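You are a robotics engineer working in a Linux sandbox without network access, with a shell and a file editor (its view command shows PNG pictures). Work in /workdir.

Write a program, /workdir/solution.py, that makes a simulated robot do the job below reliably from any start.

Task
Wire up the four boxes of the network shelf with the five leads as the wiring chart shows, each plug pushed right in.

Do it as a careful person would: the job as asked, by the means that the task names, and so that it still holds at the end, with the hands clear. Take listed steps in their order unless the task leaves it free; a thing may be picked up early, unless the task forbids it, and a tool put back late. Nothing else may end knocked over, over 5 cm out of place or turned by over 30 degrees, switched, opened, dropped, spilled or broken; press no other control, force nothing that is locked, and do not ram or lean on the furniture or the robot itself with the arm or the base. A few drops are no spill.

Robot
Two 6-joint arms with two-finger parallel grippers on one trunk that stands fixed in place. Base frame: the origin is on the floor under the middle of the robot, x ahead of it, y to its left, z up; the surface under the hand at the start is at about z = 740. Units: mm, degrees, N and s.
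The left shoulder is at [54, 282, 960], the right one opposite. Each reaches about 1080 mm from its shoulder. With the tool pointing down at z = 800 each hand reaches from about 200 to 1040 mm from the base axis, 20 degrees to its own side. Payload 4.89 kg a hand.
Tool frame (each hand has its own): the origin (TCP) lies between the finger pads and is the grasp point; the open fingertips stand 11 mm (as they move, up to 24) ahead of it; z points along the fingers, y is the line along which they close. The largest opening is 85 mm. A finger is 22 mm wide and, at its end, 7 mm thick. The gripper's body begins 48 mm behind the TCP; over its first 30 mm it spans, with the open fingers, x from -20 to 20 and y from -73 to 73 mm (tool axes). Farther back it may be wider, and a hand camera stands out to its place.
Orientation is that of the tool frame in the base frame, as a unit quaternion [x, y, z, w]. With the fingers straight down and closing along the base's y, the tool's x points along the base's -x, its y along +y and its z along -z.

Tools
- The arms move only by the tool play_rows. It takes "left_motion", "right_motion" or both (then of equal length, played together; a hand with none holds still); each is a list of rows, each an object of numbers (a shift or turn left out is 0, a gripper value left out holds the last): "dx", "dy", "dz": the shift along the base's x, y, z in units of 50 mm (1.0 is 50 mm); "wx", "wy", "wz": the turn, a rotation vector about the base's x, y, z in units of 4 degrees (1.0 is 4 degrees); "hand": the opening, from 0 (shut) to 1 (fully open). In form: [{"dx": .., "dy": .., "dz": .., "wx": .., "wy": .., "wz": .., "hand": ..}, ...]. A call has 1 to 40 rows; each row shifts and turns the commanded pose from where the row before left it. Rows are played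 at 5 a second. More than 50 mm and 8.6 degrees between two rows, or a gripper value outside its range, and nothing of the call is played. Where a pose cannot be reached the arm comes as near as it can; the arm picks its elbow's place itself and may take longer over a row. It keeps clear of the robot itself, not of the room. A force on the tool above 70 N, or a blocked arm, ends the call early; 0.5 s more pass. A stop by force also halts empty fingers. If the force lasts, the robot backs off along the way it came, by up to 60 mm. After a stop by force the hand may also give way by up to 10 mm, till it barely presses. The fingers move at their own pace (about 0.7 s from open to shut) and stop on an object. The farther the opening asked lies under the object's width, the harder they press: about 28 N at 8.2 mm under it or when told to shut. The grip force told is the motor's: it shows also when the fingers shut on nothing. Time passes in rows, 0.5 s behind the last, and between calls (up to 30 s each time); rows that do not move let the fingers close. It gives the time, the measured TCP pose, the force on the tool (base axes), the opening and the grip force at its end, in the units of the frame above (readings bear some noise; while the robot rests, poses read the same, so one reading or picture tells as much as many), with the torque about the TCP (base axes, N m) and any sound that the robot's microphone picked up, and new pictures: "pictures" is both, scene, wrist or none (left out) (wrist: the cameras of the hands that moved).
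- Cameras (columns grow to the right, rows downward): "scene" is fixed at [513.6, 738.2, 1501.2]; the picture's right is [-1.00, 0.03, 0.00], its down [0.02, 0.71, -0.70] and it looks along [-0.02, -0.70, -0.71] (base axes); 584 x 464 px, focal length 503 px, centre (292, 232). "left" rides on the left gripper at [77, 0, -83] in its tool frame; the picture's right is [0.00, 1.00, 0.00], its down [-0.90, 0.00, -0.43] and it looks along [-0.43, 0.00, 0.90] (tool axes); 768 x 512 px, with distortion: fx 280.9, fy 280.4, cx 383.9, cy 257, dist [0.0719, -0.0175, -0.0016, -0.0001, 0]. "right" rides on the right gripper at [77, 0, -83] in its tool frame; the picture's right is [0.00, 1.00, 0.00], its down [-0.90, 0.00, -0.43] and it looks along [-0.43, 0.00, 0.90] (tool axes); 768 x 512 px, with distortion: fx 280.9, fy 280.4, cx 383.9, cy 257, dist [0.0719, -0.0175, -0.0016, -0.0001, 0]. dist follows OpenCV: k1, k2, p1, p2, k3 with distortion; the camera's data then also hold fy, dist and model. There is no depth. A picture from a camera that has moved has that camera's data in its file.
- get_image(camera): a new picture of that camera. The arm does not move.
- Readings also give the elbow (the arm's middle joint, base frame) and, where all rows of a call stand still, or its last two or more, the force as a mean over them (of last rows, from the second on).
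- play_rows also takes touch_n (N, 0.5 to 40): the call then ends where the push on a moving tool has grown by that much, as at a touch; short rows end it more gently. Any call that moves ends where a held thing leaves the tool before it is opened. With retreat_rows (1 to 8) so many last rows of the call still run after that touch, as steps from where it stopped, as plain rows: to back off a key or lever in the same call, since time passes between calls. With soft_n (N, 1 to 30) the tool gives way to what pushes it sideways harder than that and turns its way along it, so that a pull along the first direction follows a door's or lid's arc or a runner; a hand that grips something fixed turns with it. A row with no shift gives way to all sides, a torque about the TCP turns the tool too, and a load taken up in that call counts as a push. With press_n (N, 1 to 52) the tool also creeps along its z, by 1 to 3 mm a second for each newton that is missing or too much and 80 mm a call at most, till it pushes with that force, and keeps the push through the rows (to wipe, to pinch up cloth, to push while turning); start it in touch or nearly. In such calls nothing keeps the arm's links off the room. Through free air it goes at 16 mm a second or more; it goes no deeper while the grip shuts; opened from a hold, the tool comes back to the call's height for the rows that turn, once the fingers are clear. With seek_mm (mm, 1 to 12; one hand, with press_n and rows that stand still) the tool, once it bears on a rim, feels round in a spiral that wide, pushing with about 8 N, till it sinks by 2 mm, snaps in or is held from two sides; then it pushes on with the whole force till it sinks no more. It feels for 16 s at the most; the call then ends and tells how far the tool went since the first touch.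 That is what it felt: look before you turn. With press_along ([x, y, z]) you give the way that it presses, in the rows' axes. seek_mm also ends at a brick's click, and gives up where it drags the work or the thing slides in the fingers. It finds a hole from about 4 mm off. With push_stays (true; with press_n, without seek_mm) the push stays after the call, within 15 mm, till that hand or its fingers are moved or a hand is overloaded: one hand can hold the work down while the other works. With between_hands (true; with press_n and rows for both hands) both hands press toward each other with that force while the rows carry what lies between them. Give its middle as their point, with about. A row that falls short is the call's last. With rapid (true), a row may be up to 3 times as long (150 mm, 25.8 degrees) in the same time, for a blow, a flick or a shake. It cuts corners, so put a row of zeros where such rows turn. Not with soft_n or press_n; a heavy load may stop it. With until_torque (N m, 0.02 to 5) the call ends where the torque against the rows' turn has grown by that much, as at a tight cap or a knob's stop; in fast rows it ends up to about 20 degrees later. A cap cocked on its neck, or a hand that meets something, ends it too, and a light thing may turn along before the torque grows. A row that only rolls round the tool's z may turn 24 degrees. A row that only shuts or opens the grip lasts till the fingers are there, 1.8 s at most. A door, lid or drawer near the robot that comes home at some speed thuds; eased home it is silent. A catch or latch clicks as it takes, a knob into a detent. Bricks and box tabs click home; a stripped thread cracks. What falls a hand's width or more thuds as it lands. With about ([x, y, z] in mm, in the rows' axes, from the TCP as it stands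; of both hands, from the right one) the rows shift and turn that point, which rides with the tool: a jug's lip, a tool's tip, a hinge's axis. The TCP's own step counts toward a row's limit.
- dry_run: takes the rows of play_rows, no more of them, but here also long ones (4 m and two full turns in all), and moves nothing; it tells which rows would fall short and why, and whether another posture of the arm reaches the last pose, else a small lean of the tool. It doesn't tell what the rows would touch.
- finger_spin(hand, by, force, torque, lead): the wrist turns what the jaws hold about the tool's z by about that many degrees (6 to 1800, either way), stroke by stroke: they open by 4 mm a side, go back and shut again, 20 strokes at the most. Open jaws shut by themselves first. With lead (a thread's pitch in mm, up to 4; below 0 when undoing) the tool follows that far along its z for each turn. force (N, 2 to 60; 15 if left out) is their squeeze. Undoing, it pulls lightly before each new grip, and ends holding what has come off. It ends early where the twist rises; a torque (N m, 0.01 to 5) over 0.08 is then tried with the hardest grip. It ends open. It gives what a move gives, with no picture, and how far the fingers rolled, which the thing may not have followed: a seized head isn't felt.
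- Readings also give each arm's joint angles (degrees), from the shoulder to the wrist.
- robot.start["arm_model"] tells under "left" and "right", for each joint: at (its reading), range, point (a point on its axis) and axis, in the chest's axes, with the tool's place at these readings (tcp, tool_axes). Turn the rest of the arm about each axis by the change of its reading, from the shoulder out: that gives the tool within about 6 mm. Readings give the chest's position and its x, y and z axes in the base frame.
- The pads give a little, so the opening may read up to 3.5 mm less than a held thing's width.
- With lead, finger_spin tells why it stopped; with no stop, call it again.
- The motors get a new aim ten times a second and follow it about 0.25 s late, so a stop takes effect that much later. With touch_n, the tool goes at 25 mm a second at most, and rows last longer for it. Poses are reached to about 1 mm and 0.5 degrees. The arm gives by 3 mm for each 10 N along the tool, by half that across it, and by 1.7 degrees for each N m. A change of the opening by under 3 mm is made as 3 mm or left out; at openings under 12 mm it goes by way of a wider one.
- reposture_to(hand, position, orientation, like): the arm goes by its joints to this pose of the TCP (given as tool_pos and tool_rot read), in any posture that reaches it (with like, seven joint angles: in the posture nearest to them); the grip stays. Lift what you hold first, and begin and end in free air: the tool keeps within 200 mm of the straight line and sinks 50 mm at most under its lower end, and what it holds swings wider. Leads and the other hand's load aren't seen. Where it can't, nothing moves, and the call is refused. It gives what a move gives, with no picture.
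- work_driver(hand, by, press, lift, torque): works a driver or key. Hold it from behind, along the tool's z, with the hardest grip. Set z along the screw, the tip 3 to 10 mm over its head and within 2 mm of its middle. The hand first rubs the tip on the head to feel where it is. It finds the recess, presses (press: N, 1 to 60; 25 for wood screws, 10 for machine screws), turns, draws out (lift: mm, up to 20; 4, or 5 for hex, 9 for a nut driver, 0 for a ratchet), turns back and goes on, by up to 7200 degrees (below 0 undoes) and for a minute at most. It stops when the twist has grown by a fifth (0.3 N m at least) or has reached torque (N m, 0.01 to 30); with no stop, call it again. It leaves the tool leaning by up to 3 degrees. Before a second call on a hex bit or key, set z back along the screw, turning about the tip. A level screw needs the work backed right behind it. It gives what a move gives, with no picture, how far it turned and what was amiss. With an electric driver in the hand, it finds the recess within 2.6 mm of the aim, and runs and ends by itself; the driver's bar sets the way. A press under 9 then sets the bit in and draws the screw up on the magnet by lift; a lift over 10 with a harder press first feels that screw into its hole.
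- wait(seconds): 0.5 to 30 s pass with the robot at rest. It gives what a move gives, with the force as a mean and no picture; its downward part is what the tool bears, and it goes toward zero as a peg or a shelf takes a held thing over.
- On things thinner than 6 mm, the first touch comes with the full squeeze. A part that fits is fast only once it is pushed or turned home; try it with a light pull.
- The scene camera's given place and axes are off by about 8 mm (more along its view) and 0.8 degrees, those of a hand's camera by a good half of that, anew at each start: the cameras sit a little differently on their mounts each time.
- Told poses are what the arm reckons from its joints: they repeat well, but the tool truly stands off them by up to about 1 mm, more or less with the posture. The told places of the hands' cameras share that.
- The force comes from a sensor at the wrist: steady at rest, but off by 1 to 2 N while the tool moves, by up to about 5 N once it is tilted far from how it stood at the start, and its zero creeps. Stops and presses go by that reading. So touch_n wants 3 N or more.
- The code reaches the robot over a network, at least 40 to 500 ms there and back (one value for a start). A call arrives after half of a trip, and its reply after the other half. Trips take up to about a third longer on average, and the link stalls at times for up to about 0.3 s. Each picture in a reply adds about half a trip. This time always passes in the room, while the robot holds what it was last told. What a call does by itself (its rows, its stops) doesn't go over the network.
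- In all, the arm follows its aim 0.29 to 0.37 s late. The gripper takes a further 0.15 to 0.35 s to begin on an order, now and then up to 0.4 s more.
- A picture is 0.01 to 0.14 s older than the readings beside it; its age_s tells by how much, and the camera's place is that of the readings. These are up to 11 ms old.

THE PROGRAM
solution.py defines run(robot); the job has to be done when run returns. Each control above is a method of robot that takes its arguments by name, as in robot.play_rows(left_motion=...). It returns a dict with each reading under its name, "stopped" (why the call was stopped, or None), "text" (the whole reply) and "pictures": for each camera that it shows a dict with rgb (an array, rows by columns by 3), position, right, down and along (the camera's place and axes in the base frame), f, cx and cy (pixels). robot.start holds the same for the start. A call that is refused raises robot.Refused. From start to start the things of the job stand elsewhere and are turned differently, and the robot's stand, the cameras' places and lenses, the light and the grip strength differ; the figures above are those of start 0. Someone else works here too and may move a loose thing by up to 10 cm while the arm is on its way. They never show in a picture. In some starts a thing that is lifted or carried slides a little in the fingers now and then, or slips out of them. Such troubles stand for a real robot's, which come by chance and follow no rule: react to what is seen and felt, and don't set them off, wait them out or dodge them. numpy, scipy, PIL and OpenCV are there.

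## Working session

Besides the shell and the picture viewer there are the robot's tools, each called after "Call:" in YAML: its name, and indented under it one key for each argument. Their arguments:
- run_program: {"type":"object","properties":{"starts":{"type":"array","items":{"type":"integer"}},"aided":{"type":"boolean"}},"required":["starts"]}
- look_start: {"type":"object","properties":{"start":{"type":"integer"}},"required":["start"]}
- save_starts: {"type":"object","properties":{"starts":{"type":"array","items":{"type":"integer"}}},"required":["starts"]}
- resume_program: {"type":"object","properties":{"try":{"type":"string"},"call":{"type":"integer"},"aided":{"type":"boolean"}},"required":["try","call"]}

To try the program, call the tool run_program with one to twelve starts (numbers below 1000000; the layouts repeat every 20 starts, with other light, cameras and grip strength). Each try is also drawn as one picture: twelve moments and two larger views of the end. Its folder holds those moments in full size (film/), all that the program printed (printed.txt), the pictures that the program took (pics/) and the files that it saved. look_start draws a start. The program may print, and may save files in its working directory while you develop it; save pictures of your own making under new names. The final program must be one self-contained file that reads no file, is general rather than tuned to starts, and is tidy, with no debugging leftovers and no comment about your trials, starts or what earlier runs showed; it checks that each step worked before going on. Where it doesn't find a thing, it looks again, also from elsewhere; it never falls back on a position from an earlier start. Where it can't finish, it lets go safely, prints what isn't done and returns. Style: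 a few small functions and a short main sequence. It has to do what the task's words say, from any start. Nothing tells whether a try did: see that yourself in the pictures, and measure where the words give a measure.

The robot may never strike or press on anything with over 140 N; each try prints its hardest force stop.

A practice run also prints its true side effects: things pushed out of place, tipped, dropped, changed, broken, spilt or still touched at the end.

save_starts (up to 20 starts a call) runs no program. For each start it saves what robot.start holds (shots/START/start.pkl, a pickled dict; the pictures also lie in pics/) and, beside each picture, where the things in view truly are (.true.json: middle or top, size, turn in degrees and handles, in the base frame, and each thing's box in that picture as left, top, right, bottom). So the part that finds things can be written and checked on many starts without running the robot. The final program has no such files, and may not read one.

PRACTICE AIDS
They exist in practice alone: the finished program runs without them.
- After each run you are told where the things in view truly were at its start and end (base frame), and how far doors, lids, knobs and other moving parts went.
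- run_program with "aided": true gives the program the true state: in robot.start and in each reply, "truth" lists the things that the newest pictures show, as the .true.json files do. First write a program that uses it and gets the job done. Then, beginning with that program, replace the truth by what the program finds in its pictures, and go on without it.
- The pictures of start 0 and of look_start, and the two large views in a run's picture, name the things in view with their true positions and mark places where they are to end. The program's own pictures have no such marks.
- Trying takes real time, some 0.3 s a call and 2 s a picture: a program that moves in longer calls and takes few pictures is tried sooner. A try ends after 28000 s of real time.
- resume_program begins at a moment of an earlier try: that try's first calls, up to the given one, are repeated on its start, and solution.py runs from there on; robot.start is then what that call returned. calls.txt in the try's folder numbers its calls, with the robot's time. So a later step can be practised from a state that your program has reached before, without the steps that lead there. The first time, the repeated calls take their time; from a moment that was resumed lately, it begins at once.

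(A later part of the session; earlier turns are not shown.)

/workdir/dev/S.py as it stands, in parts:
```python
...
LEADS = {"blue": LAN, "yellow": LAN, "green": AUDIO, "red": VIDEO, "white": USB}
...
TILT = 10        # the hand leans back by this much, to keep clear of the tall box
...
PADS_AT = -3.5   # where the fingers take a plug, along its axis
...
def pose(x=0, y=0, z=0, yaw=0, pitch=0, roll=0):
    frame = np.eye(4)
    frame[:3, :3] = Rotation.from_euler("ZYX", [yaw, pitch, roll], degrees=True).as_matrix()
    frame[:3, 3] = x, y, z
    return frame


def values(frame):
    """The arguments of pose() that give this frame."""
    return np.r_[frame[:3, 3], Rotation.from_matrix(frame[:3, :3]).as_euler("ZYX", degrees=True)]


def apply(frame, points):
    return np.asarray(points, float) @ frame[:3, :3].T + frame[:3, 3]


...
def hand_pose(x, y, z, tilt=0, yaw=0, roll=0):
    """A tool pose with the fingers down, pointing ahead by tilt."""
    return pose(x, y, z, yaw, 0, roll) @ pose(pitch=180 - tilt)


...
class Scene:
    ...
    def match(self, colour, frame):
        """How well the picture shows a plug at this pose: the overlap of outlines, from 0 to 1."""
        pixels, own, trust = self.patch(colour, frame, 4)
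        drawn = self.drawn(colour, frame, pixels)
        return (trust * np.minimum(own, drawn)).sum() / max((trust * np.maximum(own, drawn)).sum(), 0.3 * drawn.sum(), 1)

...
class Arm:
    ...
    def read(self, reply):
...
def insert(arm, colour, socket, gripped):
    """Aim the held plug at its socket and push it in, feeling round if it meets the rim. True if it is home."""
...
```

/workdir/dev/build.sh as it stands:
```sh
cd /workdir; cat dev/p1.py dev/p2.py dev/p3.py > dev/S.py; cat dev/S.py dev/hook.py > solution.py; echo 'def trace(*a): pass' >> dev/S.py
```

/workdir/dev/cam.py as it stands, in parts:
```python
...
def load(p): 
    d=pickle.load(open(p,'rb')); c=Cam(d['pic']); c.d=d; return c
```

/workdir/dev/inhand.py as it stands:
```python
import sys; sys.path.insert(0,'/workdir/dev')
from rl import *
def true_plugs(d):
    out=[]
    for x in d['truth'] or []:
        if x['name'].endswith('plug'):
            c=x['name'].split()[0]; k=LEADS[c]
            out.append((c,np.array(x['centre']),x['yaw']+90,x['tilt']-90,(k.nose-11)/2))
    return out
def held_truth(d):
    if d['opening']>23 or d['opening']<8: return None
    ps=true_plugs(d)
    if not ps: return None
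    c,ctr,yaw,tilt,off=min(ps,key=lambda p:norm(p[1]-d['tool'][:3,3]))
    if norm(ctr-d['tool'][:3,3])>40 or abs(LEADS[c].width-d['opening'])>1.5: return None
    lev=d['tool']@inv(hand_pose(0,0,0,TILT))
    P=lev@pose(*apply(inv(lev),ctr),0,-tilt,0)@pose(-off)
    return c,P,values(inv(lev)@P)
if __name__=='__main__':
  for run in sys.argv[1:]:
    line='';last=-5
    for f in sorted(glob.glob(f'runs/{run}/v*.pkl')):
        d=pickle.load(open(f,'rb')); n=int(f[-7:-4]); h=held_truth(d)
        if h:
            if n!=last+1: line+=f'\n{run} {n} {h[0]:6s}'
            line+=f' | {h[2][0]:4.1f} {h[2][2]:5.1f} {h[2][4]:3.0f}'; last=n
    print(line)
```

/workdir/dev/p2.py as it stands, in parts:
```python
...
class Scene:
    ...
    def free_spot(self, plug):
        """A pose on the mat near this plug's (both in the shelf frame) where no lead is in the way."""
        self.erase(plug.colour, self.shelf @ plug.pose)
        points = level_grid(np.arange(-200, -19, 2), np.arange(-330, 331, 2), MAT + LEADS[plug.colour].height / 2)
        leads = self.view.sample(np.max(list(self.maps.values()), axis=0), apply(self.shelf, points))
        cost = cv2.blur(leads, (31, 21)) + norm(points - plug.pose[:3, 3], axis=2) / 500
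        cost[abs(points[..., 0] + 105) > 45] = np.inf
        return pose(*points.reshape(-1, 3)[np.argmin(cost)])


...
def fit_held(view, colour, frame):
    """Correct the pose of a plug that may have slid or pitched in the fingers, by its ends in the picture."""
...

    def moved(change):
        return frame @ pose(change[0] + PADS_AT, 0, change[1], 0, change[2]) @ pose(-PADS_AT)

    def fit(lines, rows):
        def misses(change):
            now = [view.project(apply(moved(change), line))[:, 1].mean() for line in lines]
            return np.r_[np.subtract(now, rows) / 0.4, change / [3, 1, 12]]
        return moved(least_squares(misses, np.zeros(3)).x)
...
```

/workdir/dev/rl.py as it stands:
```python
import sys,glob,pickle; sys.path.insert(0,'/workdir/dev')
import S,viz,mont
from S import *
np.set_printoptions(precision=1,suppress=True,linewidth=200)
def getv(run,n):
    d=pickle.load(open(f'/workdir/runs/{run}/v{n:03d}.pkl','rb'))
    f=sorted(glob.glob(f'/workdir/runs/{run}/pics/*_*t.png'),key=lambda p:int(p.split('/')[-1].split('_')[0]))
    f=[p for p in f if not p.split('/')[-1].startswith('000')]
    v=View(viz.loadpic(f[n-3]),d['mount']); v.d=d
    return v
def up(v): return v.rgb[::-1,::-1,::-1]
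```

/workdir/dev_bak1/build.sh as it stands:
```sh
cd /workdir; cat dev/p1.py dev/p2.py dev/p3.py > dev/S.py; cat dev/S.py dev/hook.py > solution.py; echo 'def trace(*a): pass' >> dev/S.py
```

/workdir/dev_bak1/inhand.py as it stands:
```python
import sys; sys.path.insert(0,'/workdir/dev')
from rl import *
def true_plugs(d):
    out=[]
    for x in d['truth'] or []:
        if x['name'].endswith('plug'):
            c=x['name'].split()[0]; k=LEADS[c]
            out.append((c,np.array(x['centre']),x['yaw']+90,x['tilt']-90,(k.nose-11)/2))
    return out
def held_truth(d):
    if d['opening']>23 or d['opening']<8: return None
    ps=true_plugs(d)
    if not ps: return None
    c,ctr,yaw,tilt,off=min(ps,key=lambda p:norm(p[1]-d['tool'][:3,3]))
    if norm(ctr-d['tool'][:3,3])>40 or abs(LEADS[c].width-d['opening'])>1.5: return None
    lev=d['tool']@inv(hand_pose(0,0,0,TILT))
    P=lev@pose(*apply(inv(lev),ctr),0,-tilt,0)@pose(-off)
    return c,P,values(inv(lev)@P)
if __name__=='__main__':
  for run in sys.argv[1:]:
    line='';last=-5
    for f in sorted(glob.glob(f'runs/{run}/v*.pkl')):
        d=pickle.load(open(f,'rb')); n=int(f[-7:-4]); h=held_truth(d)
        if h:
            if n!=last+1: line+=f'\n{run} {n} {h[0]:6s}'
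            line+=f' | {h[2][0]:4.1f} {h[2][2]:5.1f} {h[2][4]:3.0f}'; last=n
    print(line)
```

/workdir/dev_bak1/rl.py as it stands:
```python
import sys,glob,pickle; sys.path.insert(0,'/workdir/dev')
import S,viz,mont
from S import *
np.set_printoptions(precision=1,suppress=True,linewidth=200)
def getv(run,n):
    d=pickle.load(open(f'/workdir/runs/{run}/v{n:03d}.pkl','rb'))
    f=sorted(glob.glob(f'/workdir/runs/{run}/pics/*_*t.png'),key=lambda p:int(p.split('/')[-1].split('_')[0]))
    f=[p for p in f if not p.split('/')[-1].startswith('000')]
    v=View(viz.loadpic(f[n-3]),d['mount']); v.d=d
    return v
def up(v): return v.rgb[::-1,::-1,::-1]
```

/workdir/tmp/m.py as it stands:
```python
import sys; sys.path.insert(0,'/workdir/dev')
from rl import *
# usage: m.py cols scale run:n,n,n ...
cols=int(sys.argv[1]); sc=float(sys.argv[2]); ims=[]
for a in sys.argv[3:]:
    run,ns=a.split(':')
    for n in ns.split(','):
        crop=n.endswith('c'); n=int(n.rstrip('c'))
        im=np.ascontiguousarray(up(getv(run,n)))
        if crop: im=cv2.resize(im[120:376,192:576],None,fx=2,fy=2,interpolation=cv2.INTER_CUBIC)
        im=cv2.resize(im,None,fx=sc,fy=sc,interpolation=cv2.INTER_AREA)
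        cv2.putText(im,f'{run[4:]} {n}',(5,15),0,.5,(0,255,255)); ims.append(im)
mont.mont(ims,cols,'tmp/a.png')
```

Call:
run_program:
  starts: [0,1,2,3,4,5]
  aided: true

```text
start 0: the program ran to its end; ended at 1260 s after 659 calls; force stops 1, the hardest at 70 N; side effects: none; picture: runs/011_start0/film.png
truly, at the start (base frame, mm): blue network lead middle [454.0, 170.0, 750.0]; blue network plug middle [559.0, 206.0, 754.0], turned -90.0 degrees; blue network plug middle [559.0, 134.0, 754.0], turned -90.0 degrees; yellow network lead middle [454.0, 310.0, 750.0]; yellow network plug middle [559.0, 346.0, 754.0], turned -90.0 degrees; yellow network plug middle [559.0, 274.0, 754.0], turned -90.0 degrees; green audio lead middle [454.0, 29.0, 750.0]; green audio plug middle [560.0, 66.0, 753.0], turned -90.0 degrees; green audio plug middle [560.0, -6.0, 753.0], turned -90.0 degrees; red video lead middle [454.0, -250.0, 750.0]; red video plug middle [557.0, -214.0, 753.0], turned -90.0 degrees; red video plug middle [557.0, -286.0, 753.0], turned -90.0 degrees; white usb lead middle [454.0, -111.0, 750.0]; white usb plug middle [557.0, -74.0, 752.0], turned -90.0 degrees; white usb plug middle [557.0, -146.0, 752.0], turned -90.0 degrees; network shelf middle [675.0, 30.0, 798.0], turned -90.0 degrees
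truly, at the end (base frame, mm): blue network lead middle [511.0, 192.0, 766.0]; blue network plug middle [610.0, 272.0, 784.0], turned -89.0 degrees; blue network plug middle [611.0, 144.0, 784.0], turned -89.0 degrees; yellow network lead middle [532.0, 124.0, 779.0]; yellow network plug middle [611.0, 54.0, 784.0], turned -90.0 degrees; yellow network plug middle [603.0, 211.0, 762.0], turned 163.0 degrees; green audio lead middle [553.0, -111.0, 779.0]; green audio plug middle [612.0, -179.0, 784.0], turned -90.0 degrees; green audio plug middle [612.0, 19.0, 784.0], turned -89.0 degrees; red video lead middle [496.0, -213.0, 764.0]; red video plug middle [609.0, -248.0, 785.0], turned -96.0 degrees; red video plug middle [546.0, -283.0, 758.0], turned -136.0 degrees; white usb lead middle [549.0, -151.0, 781.0]; white usb plug middle [608.0, -54.0, 783.0], turned -84.0 degrees; white usb plug middle [564.0, -215.0, 765.0], turned 138.0 degrees; teal t-shirt middle [758.0, 623.0, 784.0], its own corners (two of the hem, then the upper outer ends) [[750.0, 717.0, 743.0], [777.0, 613.0, 742.0], [629.0, 704.0, 752.0], [817.0, 692.0, 741.0]], the middle of its top edge [726.0, 513.0, 744.0], 12% lying open
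Stopped, because too many attempts failed. Not done: yellow lead to NETWORK SWITCH 1, red lead to MINI PC VIDEO, white lead to DESK SWITCH USB B.

start 1: the program ran to its end; ended at 797 s after 421 calls; force stops 1, the hardest at 94 N; side effects: none; picture: runs/011_start1/film.png
truly, at the start (base frame, mm): blue network lead middle [404.0, 121.0, 750.0]; blue network plug middle [511.0, 156.0, 754.0], turned -91.0 degrees; blue network plug middle [510.0, 84.0, 754.0], turned -91.0 degrees; yellow network lead middle [406.0, 261.0, 750.0]; yellow network plug middle [512.0, 296.0, 754.0], turned -91.0 degrees; yellow network plug middle [511.0, 224.0, 754.0], turned -91.0 degrees; green audio lead middle [403.0, -19.0, 750.0]; green audio plug middle [509.0, 16.0, 753.0], turned -91.0 degrees; green audio plug middle [508.0, -56.0, 753.0], turned -91.0 degrees; red video lead middle [399.0, -298.0, 750.0]; red video plug middle [503.0, -264.0, 753.0], turned -91.0 degrees; red video plug middle [502.0, -336.0, 753.0], turned -91.0 degrees; white usb lead middle [401.0, -159.0, 750.0]; white usb plug middle [505.0, -124.0, 752.0], turned -91.0 degrees; white usb plug middle [504.0, -196.0, 752.0], turned -91.0 degrees; wiring chart middle [852.0, 56.0, 873.0], turned -96.0 degrees
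truly, at the end (base frame, mm): blue network lead middle [424.0, 204.0, 769.0]; blue network plug middle [538.0, 249.0, 786.0], turned -102.0 degrees; blue network plug middle [510.0, 124.0, 788.0], turned -102.0 degrees; yellow network lead middle [411.0, 135.0, 772.0]; yellow network plug middle [525.0, 191.0, 787.0], turned -102.0 degrees; yellow network plug middle [491.0, 36.0, 789.0], turned -102.0 degrees; green audio lead middle [407.0, -80.0, 789.0]; green audio plug middle [441.0, -191.0, 793.0], turned -105.0 degrees; green audio plug middle [484.0, 1.0, 790.0], turned -102.0 degrees; red video lead middle [367.0, -128.0, 775.0]; red video plug middle [474.0, -32.0, 791.0], turned -101.0 degrees; red video plug middle [424.0, -260.0, 794.0], turned -103.0 degrees; white usb lead middle [389.0, -100.0, 787.0]; white usb plug middle [466.0, -67.0, 791.0], turned -102.0 degrees; white usb plug middle [435.0, -138.0, 763.0], turned -92.0 degrees; teal t-shirt middle [708.0, 573.0, 784.0], its own corners (two of the hem, then the upper outer ends) [[700.0, 667.0, 743.0], [727.0, 563.0, 742.0], [579.0, 654.0, 752.0], [767.0, 642.0, 741.0]], the middle of its top edge [676.0, 463.0, 744.0], 12% lying open
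Stopped, because the sockets could not be measured. Not done: white lead to DESK SWITCH USB B.

start 2: the program ran to its end; ended at 1083 s after 630 calls; force stops 0; side effects: none; picture: runs/011_start2/film.png
truly, at the start (base frame, mm): blue network lead middle [552.0, 125.0, 750.0]; blue network plug middle [659.0, 159.0, 754.0], turned -91.0 degrees; blue network plug middle [658.0, 87.0, 754.0], turned -91.0 degrees; yellow network lead middle [554.0, 265.0, 750.0]; yellow network plug middle [661.0, 299.0, 754.0], turned -91.0 degrees; yellow network plug middle [660.0, 227.0, 754.0], turned -91.0 degrees; green audio lead middle [550.0, -16.0, 750.0]; green audio plug middle [657.0, 19.0, 753.0], turned -91.0 degrees; green audio plug middle [656.0, -53.0, 753.0], turned -91.0 degrees; red video lead middle [546.0, -295.0, 750.0]; red video plug middle [651.0, -261.0, 753.0], turned -91.0 degrees; red video plug middle [650.0, -333.0, 753.0], turned -91.0 degrees; white usb lead middle [548.0, -156.0, 750.0]; white usb plug middle [653.0, -121.0, 752.0], turned -91.0 degrees; white usb plug middle [652.0, -193.0, 752.0], turned -91.0 degrees; black project board middle [647.0, -17.0, 751.0], turned -91.0 degrees
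truly, at the end (base frame, mm): blue network lead middle [608.0, 158.0, 766.0]; blue network plug middle [709.0, 225.0, 784.0], turned -90.0 degrees; blue network plug middle [709.0, 97.0, 784.0], turned -91.0 degrees; yellow network lead middle [609.0, 89.0, 768.0]; yellow network plug middle [710.0, 165.0, 784.0], turned -91.0 degrees; yellow network plug middle [707.0, 7.0, 784.0], turned -92.0 degrees; green audio lead middle [620.0, -134.0, 774.0]; green audio plug middle [706.0, -226.0, 784.0], turned -91.0 degrees; green audio plug middle [709.0, -29.0, 784.0], turned -90.0 degrees; red video lead middle [619.0, -180.0, 778.0]; red video plug middle [706.0, -64.0, 784.0], turned -90.0 degrees; red video plug middle [704.0, -297.0, 784.0], turned -91.0 degrees; white usb lead middle [592.0, -136.0, 766.0]; white usb plug middle [706.0, -100.0, 784.0], turned -91.0 degrees; white usb plug middle [661.0, -230.0, 761.0], turned -130.0 degrees
Stopped, because too many attempts failed. Not done: white lead to DESK SWITCH USB B.

start 3: the program ran to its end; ended at 818 s after 463 calls; force stops 0; side effects: none; picture: runs/011_start3/film.png
truly, at the start (base frame, mm): blue network lead middle [554.0, 170.0, 750.0]; blue network plug middle [659.0, 206.0, 754.0], turned -90.0 degrees; blue network plug middle [659.0, 134.0, 754.0], turned -90.0 degrees; yellow network lead middle [554.0, 310.0, 750.0]; yellow network plug middle [659.0, 346.0, 754.0], turned -90.0 degrees; yellow network plug middle [659.0, 274.0, 754.0], turned -90.0 degrees; green audio lead middle [554.0, 29.0, 750.0]; green audio plug middle [660.0, 66.0, 753.0], turned -90.0 degrees; green audio plug middle [660.0, -6.0, 753.0], turned -90.0 degrees; red video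 lead middle [554.0, -250.0, 750.0]; red video plug middle [657.0, -214.0, 753.0], turned -90.0 degrees; red video plug middle [657.0, -286.0, 753.0], turned -90.0 degrees; white usb lead middle [554.0, -111.0, 750.0]; white usb plug middle [657.0, -74.0, 752.0], turned -90.0 degrees; white usb plug middle [657.0, -146.0, 752.0], turned -90.0 degrees; network shelf middle [775.0, 30.0, 798.0], turned -90.0 degrees
truly, at the end (base frame, mm): blue network lead middle [613.0, 199.0, 768.0]; blue network plug middle [713.0, 273.0, 784.0], turned -89.0 degrees; blue network plug middle [713.0, 145.0, 784.0], turned -90.0 degrees; yellow network lead middle [646.0, 170.0, 786.0]; yellow network plug middle [713.0, 54.0, 784.0], turned -90.0 degrees; yellow network plug middle [713.0, 213.0, 784.0], turned -90.0 degrees; green audio lead middle [631.0, -78.0, 777.0]; green audio plug middle [714.0, -179.0, 784.0], turned -90.0 degrees; green audio plug middle [714.0, 19.0, 784.0], turned -89.0 degrees; red video lead middle [626.0, -133.0, 772.0]; red video plug middle [711.0, -16.0, 784.0], turned -90.0 degrees; white usb lead middle [615.0, -130.0, 766.0]; white usb plug middle [711.0, -52.0, 784.0], turned -90.0 degrees; white usb plug middle [711.0, -214.0, 784.0], turned -90.0 degrees
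All ten plugs are home.

start 4: the program ran to its end; ended at 797 s after 422 calls; force stops 0; side effects: none; picture: runs/011_start4/film.png
truly, at the start (base frame, mm): blue network lead middle [454.0, 20.0, 750.0]; blue network plug middle [559.0, 56.0, 754.0], turned -90.0 degrees; blue network plug middle [559.0, -16.0, 754.0], turned -90.0 degrees; yellow network lead middle [454.0, 160.0, 750.0]; yellow network plug middle [559.0, 196.0, 754.0], turned -90.0 degrees; yellow network plug middle [559.0, 124.0, 754.0], turned -90.0 degrees; green audio lead middle [454.0, -120.0, 750.0]; green audio plug middle [560.0, -84.0, 753.0], turned -90.0 degrees; green audio plug middle [560.0, -156.0, 753.0], turned -90.0 degrees; red video lead middle [454.0, -400.0, 750.0]; red video plug middle [558.0, -364.0, 753.0], turned -90.0 degrees; red video plug middle [558.0, -436.0, 753.0], turned -90.0 degrees; white usb lead middle [454.0, -260.0, 750.0]; white usb plug middle [558.0, -224.0, 752.0], turned -90.0 degrees; white usb plug middle [558.0, -296.0, 752.0], turned -90.0 degrees; network shelf middle [675.0, -120.0, 798.0], turned -90.0 degrees
truly, at the end (base frame, mm): blue network lead middle [509.0, 54.0, 764.0]; blue network plug middle [608.0, 122.0, 784.0], turned -88.0 degrees; blue network plug middle [611.0, -5.0, 784.0], turned -90.0 degrees; yellow network lead middle [555.0, 24.0, 775.0]; yellow network plug middle [612.0, -96.0, 784.0], turned -90.0 degrees; yellow network plug middle [610.0, 63.0, 784.0], turned -91.0 degrees; green audio lead middle [530.0, -228.0, 777.0]; green audio plug middle [614.0, -329.0, 784.0], turned -90.0 degrees; green audio plug middle [613.0, -131.0, 784.0], turned -89.0 degrees; red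 video lead middle [526.0, -284.0, 772.0]; red video plug middle [610.0, -166.0, 784.0], turned -89.0 degrees; red video plug middle [612.0, -400.0, 784.0], turned -90.0 degrees; white usb lead middle [515.0, -281.0, 766.0]; white usb plug middle [611.0, -202.0, 784.0], turned -90.0 degrees; white usb plug middle [612.0, -364.0, 784.0], turned -90.0 degrees; teal t-shirt middle [757.0, 474.0, 784.0], its own corners (two of the hem, then the upper outer ends) [[749.0, 567.0, 743.0], [776.0, 463.0, 742.0], [629.0, 554.0, 752.0], [817.0, 542.0, 741.0]], the middle of its top edge [726.0, 363.0, 744.0], 12% lying open
All ten plugs are home.

start 5: the program ran to its end; ended at 1319 s after 713 calls; force stops 0; side effects: none; picture: runs/011_start5/film.png
truly, at the start (base frame, mm): blue network lead middle [599.0, 167.0, 750.0]; blue network plug middle [705.0, 204.0, 754.0], turned -89.0 degrees; blue network plug middle [706.0, 132.0, 754.0], turned -89.0 degrees; yellow network lead middle [598.0, 307.0, 750.0]; yellow network plug middle [703.0, 344.0, 754.0], turned -89.0 degrees; yellow network plug middle [704.0, 272.0, 754.0], turned -89.0 degrees; green audio lead middle [602.0, 26.0, 750.0]; green audio plug middle [707.0, 64.0, 753.0], turned -89.0 degrees; green audio plug middle [708.0, -8.0, 753.0], turned -89.0 degrees; red video lead middle [605.0, -253.0, 750.0]; red video plug middle [709.0, -216.0, 753.0], turned -89.0 degrees; red video plug middle [710.0, -288.0, 753.0], turned -89.0 degrees; white usb lead middle [604.0, -114.0, 750.0]; white usb plug middle [707.0, -76.0, 752.0], turned -89.0 degrees; white usb plug middle [708.0, -148.0, 752.0], turned -89.0 degrees; black project board middle [698.0, 28.0, 751.0],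 turned -89.0 degrees
truly, at the end (base frame, mm): blue network lead middle [662.0, 182.0, 773.0]; blue network plug middle [758.0, 272.0, 784.0], turned -87.0 degrees; blue network plug middle [760.0, 144.0, 784.0], turned -89.0 degrees; yellow network lead middle [667.0, 144.0, 776.0]; yellow network plug middle [761.0, 54.0, 784.0], turned -91.0 degrees; yellow network plug middle [759.0, 212.0, 784.0], turned -89.0 degrees; green audio lead middle [684.0, -98.0, 772.0]; green audio plug middle [763.0, -180.0, 784.0], turned -89.0 degrees; green audio plug middle [762.0, 18.0, 784.0], turned -89.0 degrees; red video lead middle [675.0, -134.0, 771.0]; red video plug middle [759.0, -17.0, 784.0], turned -88.0 degrees; red video plug middle [762.0, -250.0, 784.0], turned -90.0 degrees; white usb lead middle [661.0, -113.0, 765.0]; white usb plug middle [760.0, -52.0, 783.0], turned -89.0 degrees; white usb plug middle [712.0, -180.0, 762.0], turned -122.0 degrees
Stopped, because too many attempts failed. Not done: white lead to DESK SWITCH USB B.
```

```bash
cd /workdir; cat > dev/short.py <<'EOF'
import sys,re,glob
# compact log: skips jobs that went well
for run in sorted(sum([glob.glob(f'runs/{a}*') for a in sys.argv[1:]],[])):
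    jobs=[[]]
    for l in open(run+'/log.txt'):
        m=re.match(r'\[(\d+) (\d+)s p(\d+)\] +(.*)',l.rstrip())
        if not m: continue
        c,t,p,b=m.groups(); b=re.sub(r' +',' ',b).replace('[ ','[').replace(' ]',']').replace('. ',' ').replace('.]',']')
        if b.startswith('survey'):
            if b=='survey': jobs[-1].append(f'(none p{p})')
            continue
        if b.startswith('JOB'):
            w=b.split(); jobs.append([f'c{c} p{p} {w[1][0]} {w[2]} {w[3]}:']); continue
        if b.startswith('track'):
            if int(b.split()[-1])<2: jobs[-1].append('notrack')
            continue
        if b.startswith('calibrate') or (b.startswith('seated') and 'FREE' not in b and float(b.split()[-1])>.6): continue
        if b.startswith('push'):
            m=re.match(r'push (\d+) \[(\S+)',b); b={'12':'a','20':'b','28':'c'}.get(m[1],'d')+('!' if 'SNAP' in b else f'{float(m[2]):.0f}')
        if b.startswith('close'):
            v=[float(x) for x in re.findall(r'-?[\d.]+',b)]; b='at(%d,%d y%d r%d %.2f)'%(v[0],v[1],v[3],v[5],v[6])
        if b.startswith('grip'):
            v=b.rstrip(']').split(); b=f'grip{v[1]}'+(f' z{v[-1]}' if abs(float(v[-1]))>1 else '')
        if b.startswith('PUT DOWN'):
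            v=[float(x) for x in re.findall(r'-?[\d.]+',b)]; b='PUT(%d,%d r%d)'%(v[0],v[1],v[-1])
        if b.startswith('FAILED'): b=b[:34]
        if b.startswith('HEARD'): b='~'+b[6:16]
        if b.startswith('ok'): b='ok'
        jobs[-1].append(b[:70])
    print('==',run[5:])
    for j in jobs:
        s=' '.join(j)
        if s and not re.fullmatch(r'[^:]*: at\([^)]*\) grip\S+ held \[[^]]*\] (a-?\d+ b!|a!) ok',s): print(s)
EOF
python dev/short.py 011_start1 011_start2 011_start5
```

```text
== 011_start1
c83 p26 r white -105: at(-59,-103 y0 r0 0.94) grip16.0 DROP 0.59 carry FAILED 0.0 None
c103 p29 l blue 106: at(-63,104 y0 r0 0.92) grip15.2 DROP 0.56 carry FAILED 0.0 None
c215 p48 l blue 177: at(-63,176 y-1 r0 0.92) grip14.8 DROP 0.84 carry FAILED 0.0 None
c281 p59 r white -175: at(-60,-175 y0 r0 0.91) grip0.0 z9.7
c297 p62 l blue 232: at(-45,230 y25 r0 0.92) grip14.8 DROP 0.93 lift FAILED 0.0 None
c338 p69 r white -177: at(-59,-175 y0 r0 0.91) grip2.4 z8.1
c353 p72 r white -168: at(-59,-167 y-2 r0 0.90) grip10.8 z7.5 STOP stopped in row 1 (right hand): the force on the tool passed its l
c368 p75 r white -53: notrack notrack SHELF LOST CALIBRATION AGAIN CALIBRATION AGAIN CALIBRATION AGAIN CALIBRATION AGAIN
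== 011_start2
c128 p34 r white -175: at(-61,-175 y-1 r0 0.93) grip15.9 DROP 0.48 lift FAILED 0.0 None
c215 p49 l blue 178: at(-64,176 y-1 r0 0.91) grip14.9 DROP 0.38 carry FAILED 0.0 None
c279 p60 r white -176: at(-53,-177 y-11 r0 0.88) grip15.9 z3.1 DROP 0.74 carry FAILED 0.0 None
c298 p63 r white -222: at(-54,-225 y-46 r0 0.66) grip0.0 z25.1
c312 p66 r white -218: at(-54,-222 y-43 r0 0.81) grip0.0 z26.7 (none p69) seated DESK SWITCH USB B -14.9 0.02 FREE
c360 p79 r white 244: not seen from close by
c370 p82 r white -222: not seen from close by
c380 p85 r white -219: at(-97,-181 y144 r90 0.73) grip0.0 z26.8
c394 p88 r white -220: at(-97,-182 y144 r90 0.73) grip0.0 z26.7
c408 p91 r white -219: at(-51,-222 y-42 r0 0.78) grip0.0 z27.8 (none p94) seated DESK SWITCH USB B -17.2 0.02 FREE
c456 p104 r white 245: not seen from close by
c466 p107 r white -221: at(-47,-217 y-44 r0 0.64) grip0.0 z28.7
c480 p110 r white -217: at(-91,-184 y148 r90 0.60) grip3.2
c495 p113 r white -219: not seen from close by
c505 p116 r white -216: at(-49,-220 y-38 r0 0.75) grip0.0 z28.9 (none p119) seated DESK SWITCH USB B -19.0 0.01 FREE
c553 p129 r white 245: not seen from close by (none p132) seated DESK SWITCH USB B -17.5 0.03 FREE
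c597 p142 r white -217: not seen from close by
c607 p145 r white -218: not seen from close by
c617 p148 r white -215: at(-48,-220 y-39 r0 0.71) grip0.0 z28.9
== 011_start5
c23 p12 l green -36: at(-62,-35 y0 r0 0.93) grip10.7 DROP 0.82 carry FAILED 0.0 None
c56 p21 r red -316: at(-63,-315 y0 r0 0.92) grip20.0 DROP 0.28 carry FAILED 0.0 None
c144 p36 r red -305: at(-59,-305 y7 r0 0.93) grip20.0 DROP 0.22 carry FAILED 0.0 None
c164 p39 l yellow 245: at(-63,244 y0 r0 0.79) grip14.8 DROP 0.69 carry FAILED 0.0 None
c183 p42 l blue 177: at(-63,176 y0 r0 0.89) grip14.8 z9.4 held [-0.7 0 1.1] a-13 held [-1.1 0.3 -0.2] a-5 b-4 c5 FAILED 0.0 None
c257 p55 l yellow 203: at(-60,201 y-7 r0 0.80) grip15.1 DROP 0.67 carry FAILED 0.0 None
c365 p74 r white -176: at(-62,-176 y-1 r0 0.87) grip2.9 z8.9
c380 p77 r white -176: at(-61,-176 y-1 r0 0.84) grip2.9 z8
c395 p80 r white -170: at(-61,-169 y-1 r0 0.85) ~thud grip2.0 z4.1
c410 p83 r white -125: at(-35,-121 y13 r90 0.81) grip15.9 held [-3.2 -0.5 1.8] a-10 held [-3.3 -0.6 0.8] a-10 held [-3.1 -0.5 0.8] a-10 held [-3.2 -0.5 1.2] a-10 held [-3.3 -0.6 1.1] a-11 held [-3.5 -0.5 0.1] a-10 held [-3.6 -0.5 0] a-10 FAILED 15.9 None PUT(-60,-160 r0)
c459 p93 r white -161: at(-56,-159 y21 r0 0.87) grip15.9 held [-3.8 0.9 -13.5] FAILED 15.9 None PUT(-60,-132 r0)
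c482 p97 r white -130: at(-35,-128 y-9 r0 0.90) grip15.9 held [-0.5 -0.7 16.2] FAILED 15.9 None PUT(-60,-152 r0)
c505 p101 r white -154: at(-46,-150 y-15 r0 0.90) grip15.9 held [0.2 -0.8 17.3] FAILED 15.9 None PUT(-60,-168 r0)
c528 p105 r white -168: at(-52,-165 y-19 r0 0.89) grip15.9 held [0.3 -0.8 18.4] FAILED 15.9 None PUT(-60,-168 r0)
c551 p109 r white -164: at(-50,-167 y-13 r0 0.78) grip15.9 held [-1.1 -1.1 20.7] FAILED 15.9 None PUT(-60,-164 r0)
c574 p113 r white -188: at(-62,-164 y0 r0 0.88) grip15.9 held [-29.4 24 -31.3] FAILED 15.9 stopped in row 9 (righ PUT(-68,-190 r0)
c597 p117 r white -188: at(-54,-187 y-42 r0 0.84) grip18.0
c612 p120 r white -186: at(-52,-185 y-47 r90 0.61) grip18.3
c627 p123 r white -186: at(-51,-185 y-43 r0 0.80) grip17.7
c642 p126 r white -184: at(-50,-184 y-42 r0 0.81) grip18.0
c657 p129 r white -177: at(-49,-183 y-37 r0 0.86) grip15.9 held [-2.3 -1.2 16.2] FAILED 15.9 None PUT(-60,-178 r0)
c680 p133 r white -203: at(-52,-180 y-8 r0 0.81) grip15.9 z5.3 held [-0.4 -1.1 16.6] FAILED 15.9 None PUT(-60,-210 r0)
c704 p137 l white 254: not seen from close by
```

```bash
cd /workdir; python tmp/m.py 3 0.65 011_start1:26c,29,59,61c,69,71c,72,74c,75; sed -n '/^\[353 /,/^\[375 /p' runs/011_start1/log.txt | cut -c1-250; sed -n '360,368p' runs/011_start1/calls.txt | cut -c1-250
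```

```text
[353 691s p72] survey white [ -62. -168.   -3.   90.] 0.86;
[353 691s p72] JOB right white -168 DESK SWITCH USB B
[356 696s p73]   track [0.1, -0.25, 0.0, 0.07] 2
[360 703s p74]   close [ -59.7 -167.9  -31.9   -2.     0.     0. ] 0.9
[363 710s p74]   grip 10.8 None [ 0.6 -0.9  7.5]
[364 711s p74]    STOP stopped in row 1 (right hand): the force on the tool passed its limit at 94 N (the readings are from after the stop); the commanded pose is now the me
[368 716s p75] survey white [-23. -53.   3.  90.] 0.84;
[368 716s p75] JOB right white -53 DESK SWITCH USB B
[371 722s p76]   track [-0.0, 0.0, 0.0, 0.0] 0
[374 725s p77]   track [-0.0, 0.0, 0.0, 0.0] 0
[374 725s p77] SHELF LOST
[381 735s p80] CALIBRATION AGAIN
[399 761s p88] calibrate right [496.1  11.2 794.6 -11.9] [ 0.1  0.9 -3.6 -0.6 -0.6 -0.8] [2, 0, 2, 1, 2, 2]
[399 761s p88] CALIBRATION AGAIN
[407 773s p91] CALIBRATION AGAIN
[415 785s p94] CALIBRATION AGAIN
360 703.7 s get_image
361 706.1 s play_rows
362 708.1 s play_rows
363 709.6 s play_rows
364 711.2 s play_rows
365 712.9 s play_rows
366 714.1 s play_rows
367 716.2 s play_rows
368 716.4 s get_image
```

View /workdir/tmp/a.png

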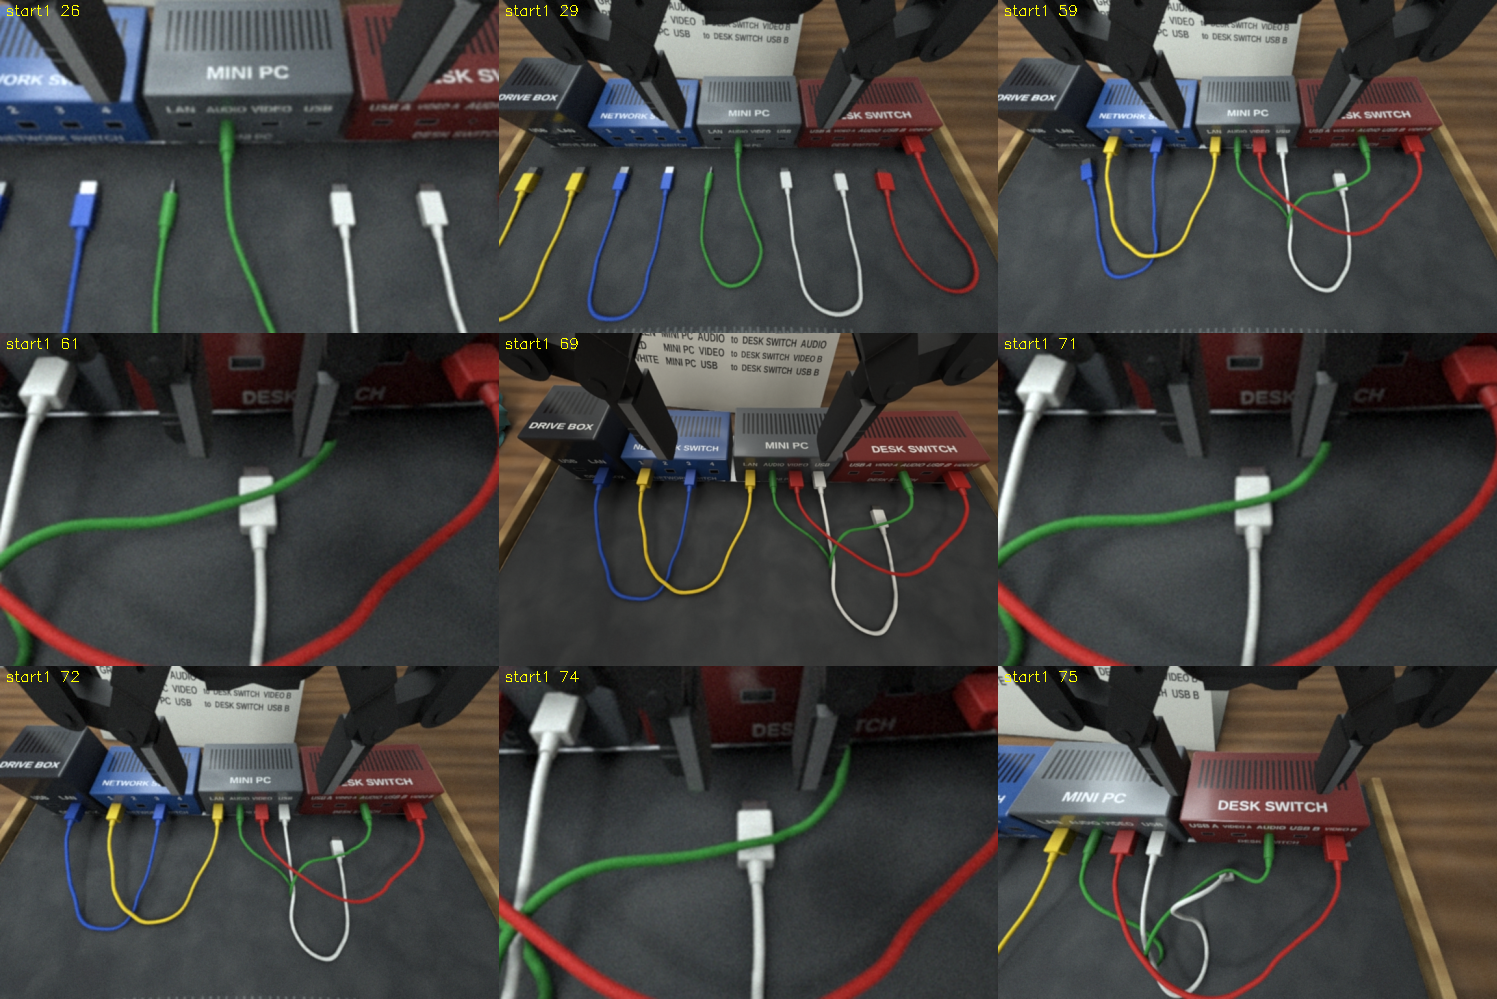

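```bash
cd /workdir; python dev/short.py 011_start0 011_start3 011_start4 | cut -c1-260; python tmp/m.py 3 0.65 011_start2:60,63,65c 011_start5:42,44c,45c,85c,99c,100c
```

```text
== 011_start0
c83 p26 r white -104: at(-60,-103 y0 r0 0.93) grip15.8 DROP 0.38 carry FAILED 0.0 None
c126 p33 r red -317: at(-65,-316 y4 r0 0.94) grip20.1 DROP 0.36 carry FAILED 0.0 None
c168 p40 r red -236: at(-46,-230 y30 r0 0.89) grip20.1 held [2 -0 11.9] FAILED 20.1 None PUT(-60,-236 r0)
c215 p48 l blue 177: at(-64,175 y-3 r90 0.92) grip15.2 DROP 0.63 carry FAILED 2.0 None
c234 p51 l blue 182: at(-55,181 y-15 r0 0.92) grip14.9 DROP 0.62 lift FAILED 2.6 None
c299 p62 l blue 187: at(-57,186 y-7 r0 0.92) grip15.2 FAILED 15.2 stopped in row 3 (left PUT(-60,228 r0) ~pop
c319 p65 r red -244: at(-56,-235 y2 r0 0.86) grip20.1 held [2.7 -0.3 16.1] FAILED 20.1 None PUT(-60,-254 r0)
c342 p69 r white -175: at(-60,-175 y-1 r0 0.90) grip3.3 z8.6
c357 p72 r white -177: at(-60,-172 y-1 r0 0.87) STOP stopped in row 1 (right hand): the force on the tool passed its l grip2.6 z8.3
c396 p79 r red -258: at(-58,-255 y142 r0 0.72) STOP stopped in row 1 (right hand): the held thing left the tool; the  grip0.0 z6.7
c411 p82 r white -169: at(-53,-169 y3 r0 0.89) grip15.8 z1.9 held [-0.5 0 -0.4] a-3 b! ok
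c434 p86 r red -238: at(-48,-239 y32 r90 0.73) grip7.3 z21.9
c448 p89 r red -242: at(-45,-237 y18 r0 0.86) grip20.1 z9.6 FAILED 20.1 stopped in row 4 (righ PUT(-60,-328 r0) ~pop
c467 p92 r red -331: at(-49,-328 y-8 r0 0.94) grip20.1 z1.2 held [7.6 0.2 14.5] FAILED 20.1 None PUT(-116,-306 r0) (none p96) seated NETWORK SWITCH 1 1.8 0.47 FREE seated MINI PC VIDEO 2.1 0.0 FREE seated DESK SWITCH USB B -16.5 0.0 FREE
c525 p106 l yellow 183: at(-19,186 y45 r0 0.83) grip0.0 z63.7
c538 p109 l yellow 112: not seen from close by
c548 p112 l yellow 184: at(-18,185 y46 r0 0.83) grip0.0 z61.9
c561 p115 l yellow 184: at(-18,185 y45 r0 0.84) grip0.0 z62.2
c574 p118 l yellow 181: at(-17,186 y47 r0 0.81) grip0.0 z62.1
c588 p121 r white -292: at(-89,-266 y83 r0 0.65) grip16.5 z7.4 held [-6.2 -1.6 18] FAILED 16.5 None PUT(-64,-322 r0)
c611 p125 r white -297: at(-85,-293 y60 r0 0.82) grip0.0 z13.7
c627 p128 l yellow 189: at(-17,186 y56 r0 0.75) grip0.0 z61
c642 p131 r white -307: at(-76,-295 y52 r0 0.93) grip15.8 z9.4 DROP 0.85 carry FAILED 0.0 None
== 011_start3
c150 p38 r green 39: at(-63,39 y-4 r0 0.92) grip10.8 DROP 0.94 lift FAILED 0.0 None
c169 p41 l blue 106: at(-64,105 y0 r0 0.91) grip15.3 DROP 0.59 carry FAILED 0.0 None
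c213 p48 l blue 113: at(-59,112 y5 r0 0.90) grip14.8 DROP 0.67 lift FAILED 0.0 None
c299 p63 l blue 178: at(-65,177 y0 r0 0.90) grip15.3 held [0.5 0.6 -0.7] a-12 held [1.3 0 -4.9] a-11 held [0.4 1.1 -2.3] ~pop a-4 b! ok seated NETWORK SWITCH 1 10.3 0.38 FREE
c362 p78 l yellow 208: at(-39,204 y-65 r0 0.76) grip0.0 z24
c376 p81 l yellow 197: at(-42,194 y-47 r0 0.69) grip0.0 z10.9
c391 p84 l yellow 173: at(-51,184 y-22 r0 0.92) grip15.3 DROP 0.59 carry FAILED 0.0 None
== 011_start4
c37 p18 r green -36: at(-62,-35 y0 r0 0.92) grip10.8 DROP 0.96 carry FAILED 0.0 None
c79 p25 r white -104: at(-60,-103 y0 r0 0.93) grip16.0 DROP 0.49 carry FAILED 0.0 None
c164 p40 r green -4: at(-63,-4 y16 r0 0.92) grip10.8 DROP 0.86 lift FAILED 0.0 None
c182 p43 r white -175: at(-61,-175 y-1 r0 0.92) grip16.0 DROP 0.62 lift FAILED 0.0 None
c224 p50 l yellow 246: at(-62,245 y0 r0 0.82) grip14.8 DROP 0.98 lift FAILED 0.0 None
c332 p69 l yellow 320: at(-64,321 y50 r90 0.90) grip13.1 PUT(-66,328 r-55)
c350 p72 l yellow 325: at(-55,323 y35 r0 0.87) grip13.1 PUT(-60,326 r55)
c368 p75 l yellow 338: at(-56,338 y24 r0 0.91) grip15.2 z8.6 held [-0.9 0.3 -1.5] a-4 b-1 c! ok
```

View /workdir/tmp/a.png

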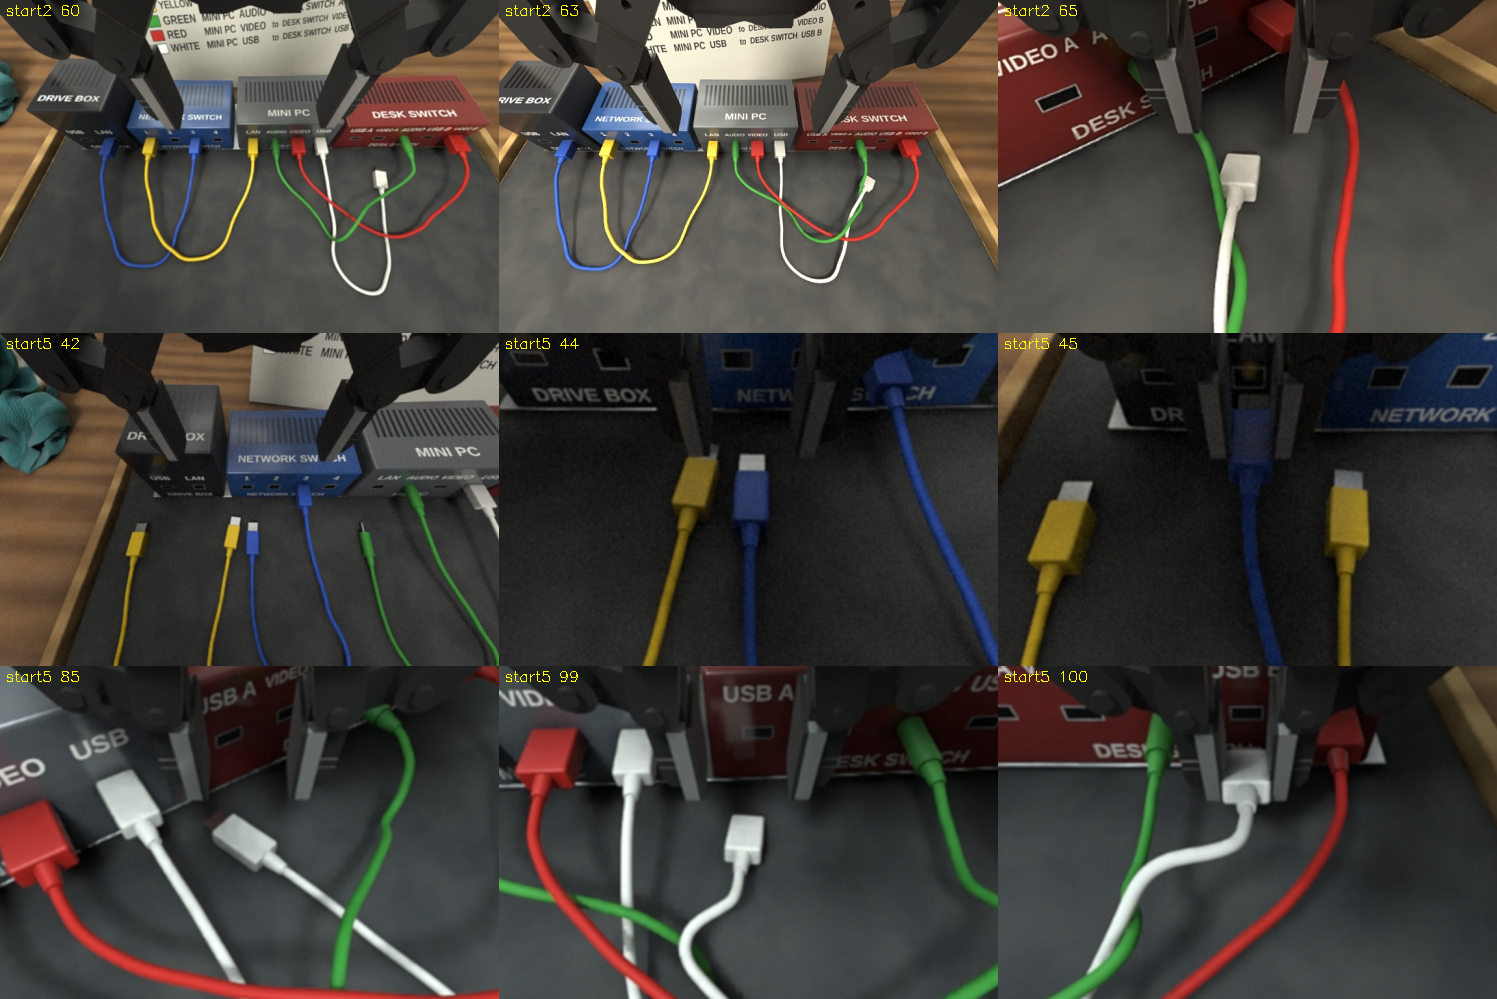

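```bash
cd /workdir; cat > tmp/e5.py <<'EOF'
import sys,re; sys.path.insert(0,'/workdir/dev')
from inhand import *
for run in sorted(sum([glob.glob(f'runs/{a}*') for a in sys.argv[1:]],[])):
    run=run[5:]; last=-5; gz=0
    for l in open(f'runs/{run}/log.txt'):
        if '  grip ' in l: gz=float(l.strip().rstrip(']').split()[-1])
        if '  held ' in l:
            n=int(re.search(r'p(\d+)\]',l)[1])
            if n!=last+1:
                d=pickle.load(open(f'runs/{run}/v{n:03d}.pkl','rb')); h=held_truth(d)
                if h:
                    v=h[2][[0,2,4]]-[7.3,-26.8+LEADS[h[0]].height/2-gz,0]
                    if abs(v[2])>3 or abs(v[1])>2.2: print(run[4:],n,h[0],'true',v,'est',l.split('held')[1].strip(),'gz',gz)
            last=n
EOF
python tmp/e5.py 010 011
```

```text
start15 57 yellow true [-0.4  1.4  4. ] est [0.2 0.  3.9] gz 0.2
start17 57 yellow true [0.1 1.5 5. ] est [-0.   0.   3.4] gz 0.4
start0 43 red true [ 0.3  1.9 15. ] est [ 2.  -0.  11.9] gz 0.2
start0 68 red true [-0.4  3.1 20. ] est [ 2.7 -0.3 16.1] gz 0.2
start0 95 red true [ 5.5  2.9 18. ] est [ 7.6  0.2 14.5] gz 1.2
start0 124 white true [-15.8   3.3  17. ] est [-6.2 -1.6 18. ] gz 7.4
start4 56 yellow true [ 0.4 -0.3 -4. ] est [-0.4 -0.5 -1.8] gz 0.3
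start5 100 white true [-3.9  2.9 19. ] est [-0.5 -0.7 16.2] gz -0.1
start5 104 white true [-4.1  3.5 21. ] est [ 0.2 -0.8 17.3] gz -0.2
start5 108 white true [-4.5  4.1 22. ] est [ 0.3 -0.8 18.4] gz 0.0
start5 112 white true [-7.4  5.2 25. ] est [-1.1 -1.1 20.7] gz 0.3
start5 116 white true [ 9.2  7.2 33. ] est [-29.4  24.  -31.3] gz 0.0
start5 132 white true [-6.8  3.8 20. ] est [-2.3 -1.2 16.2] gz -0.1
start5 136 white true [-4.8  3.  21. ] est [-0.4 -1.1 16.6] gz 5.3
```

```bash
cd /workdir; python - <<'EOF'
s=open('dev/p2.py').read()
s=s.replace('''    def moved(change):
        return frame @ pose(change[0] + PADS_AT, 0, change[1], 0, change[2]) @ pose(-PADS_AT)
''','''    def moved(change):
        slide, lift, pitch = change
        # A plug that lay on its nose has its middle raised.
        return frame @ pose(slide + PADS_AT, 0, lift + 0.17 * max(pitch, 0), 0, pitch) @ pose(-PADS_AT)
''').replace("change / [3, 1, 12]","change / [3, 1, 20]")
s=s.replace("cost[abs(points[..., 0] + 105) > 45] = np.inf","cost[abs(points[..., 0] + 110) > 30] = np.inf")
open('dev/p2.py','w').write(s)
EOF
sh dev/build.sh; cat > tmp/e6.py <<'EOF'
import sys,re; sys.path.insert(0,'/workdir/dev')
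from inhand import *
R={}
for run in sorted(sum([glob.glob(f'runs/{a}*') for a in sys.argv[1:]],[])):
    run=run[5:]; last=-5; gz=0
    for l in open(f'runs/{run}/log.txt'):
        if '  grip ' in l: gz=float(l.strip().rstrip(']').split()[-1])
        if '  held ' in l:
            n=int(re.search(r'p(\d+)\]',l)[1])
            if n!=last+1:
                v=getv(run,n); h=held_truth(v.d)
                if h:
                    c=h[0]; lev=v.d['tool']@inv(hand_pose(0,0,0,TILT)); g=lev@pose(7.3,0,-26.8+LEADS[c].height/2-gz)
                    F=fit_held(v,c,g); t=values(inv(g)@h[1])[[0,2,4]]; e=values(inv(g)@F)[[0,2,4]]; tip=[14+LEADS[c].nose,0,0]
                    dz=(apply(F,tip)-apply(h[1],tip))[2]
                    if abs(t[2])>3 or abs(t[1])>2.2 or abs(dz)>2: print(run[4:],n,c,'true',t,'est',e,'tip dz %.1f'%dz)
                    else: R.setdefault(c,[]).append(np.r_[e-t,dz])
            last=n
for c in R: a=np.array(R[c]); print(c,len(a),a.mean(0),a.std(0))
EOF
python tmp/e6.py 010 011
```

```text
start15 57 yellow true [-0.4  1.4  4. ] est [-0.9  0.6  4.3] tip dz -1.0
start17 57 yellow true [0.1 1.5 5. ] est [-1.   0.6  3.9] tip dz -0.3
start0 43 red true [ 0.3  1.9 15. ] est [ 0.1  1.9 13.3] tip dz 0.7
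start0 68 red true [-0.4  3.1 20. ] est [ 0.4  2.2 17.6] tip dz 0.0
start0 95 red true [ 5.5  2.9 18. ] est [ 5.4  2.6 15.9] tip dz 0.5
start0 124 white true [-15.8   3.3  17. ] est [-8.2  1.4 19.4] tip dz -2.8
start4 56 yellow true [ 0.4 -0.3 -4. ] est [-0.6 -0.5 -1.9] tip dz -1.1
start5 96 white true [-4.  -0.3  2. ] est [ -4.    0.7 -13.6] tip dz 7.0
start5 100 white true [-3.9  2.9 19. ] est [-3.3  1.9 17.5] tip dz -0.5
start5 104 white true [-4.1  3.5 21. ] est [-2.4  2.  18.6] tip dz -0.6
start5 108 white true [-4.5  4.1 22. ] est [-2.6  2.2 20.1] tip dz -1.2
start5 112 white true [-7.4  5.2 25. ] est [-4.2  2.3 22.3] tip dz -2.0
start5 116 white true [ 9.2  7.2 33. ] est [-29.5  24.2 -31.2] tip dz 40.6
start5 132 white true [-6.8  3.8 20. ] est [-5.   1.5 18. ] tip dz -1.5
start5 136 white true [-4.8  3.  21. ] est [-2.9  1.6 18. ] tip dz -0.3
green 22 [ 0.5 -0.2 -0.4  0. ] [1.  0.6 1.3 0.7]
red 21 [-0.9  0.8  0.6  0.6] [0.8 0.4 0.5 0.5]
white 20 [-0.4  0.5  1.   0.1] [0.7 0.4 0.5 0.4]
blue 23 [-0.4 -0.2  0.9 -0.6] [0.6 0.6 0.9 0.7]
yellow 20 [-0.1 -0.4  0.7 -0.7] [0.9 0.6 0.7 0.6]
```

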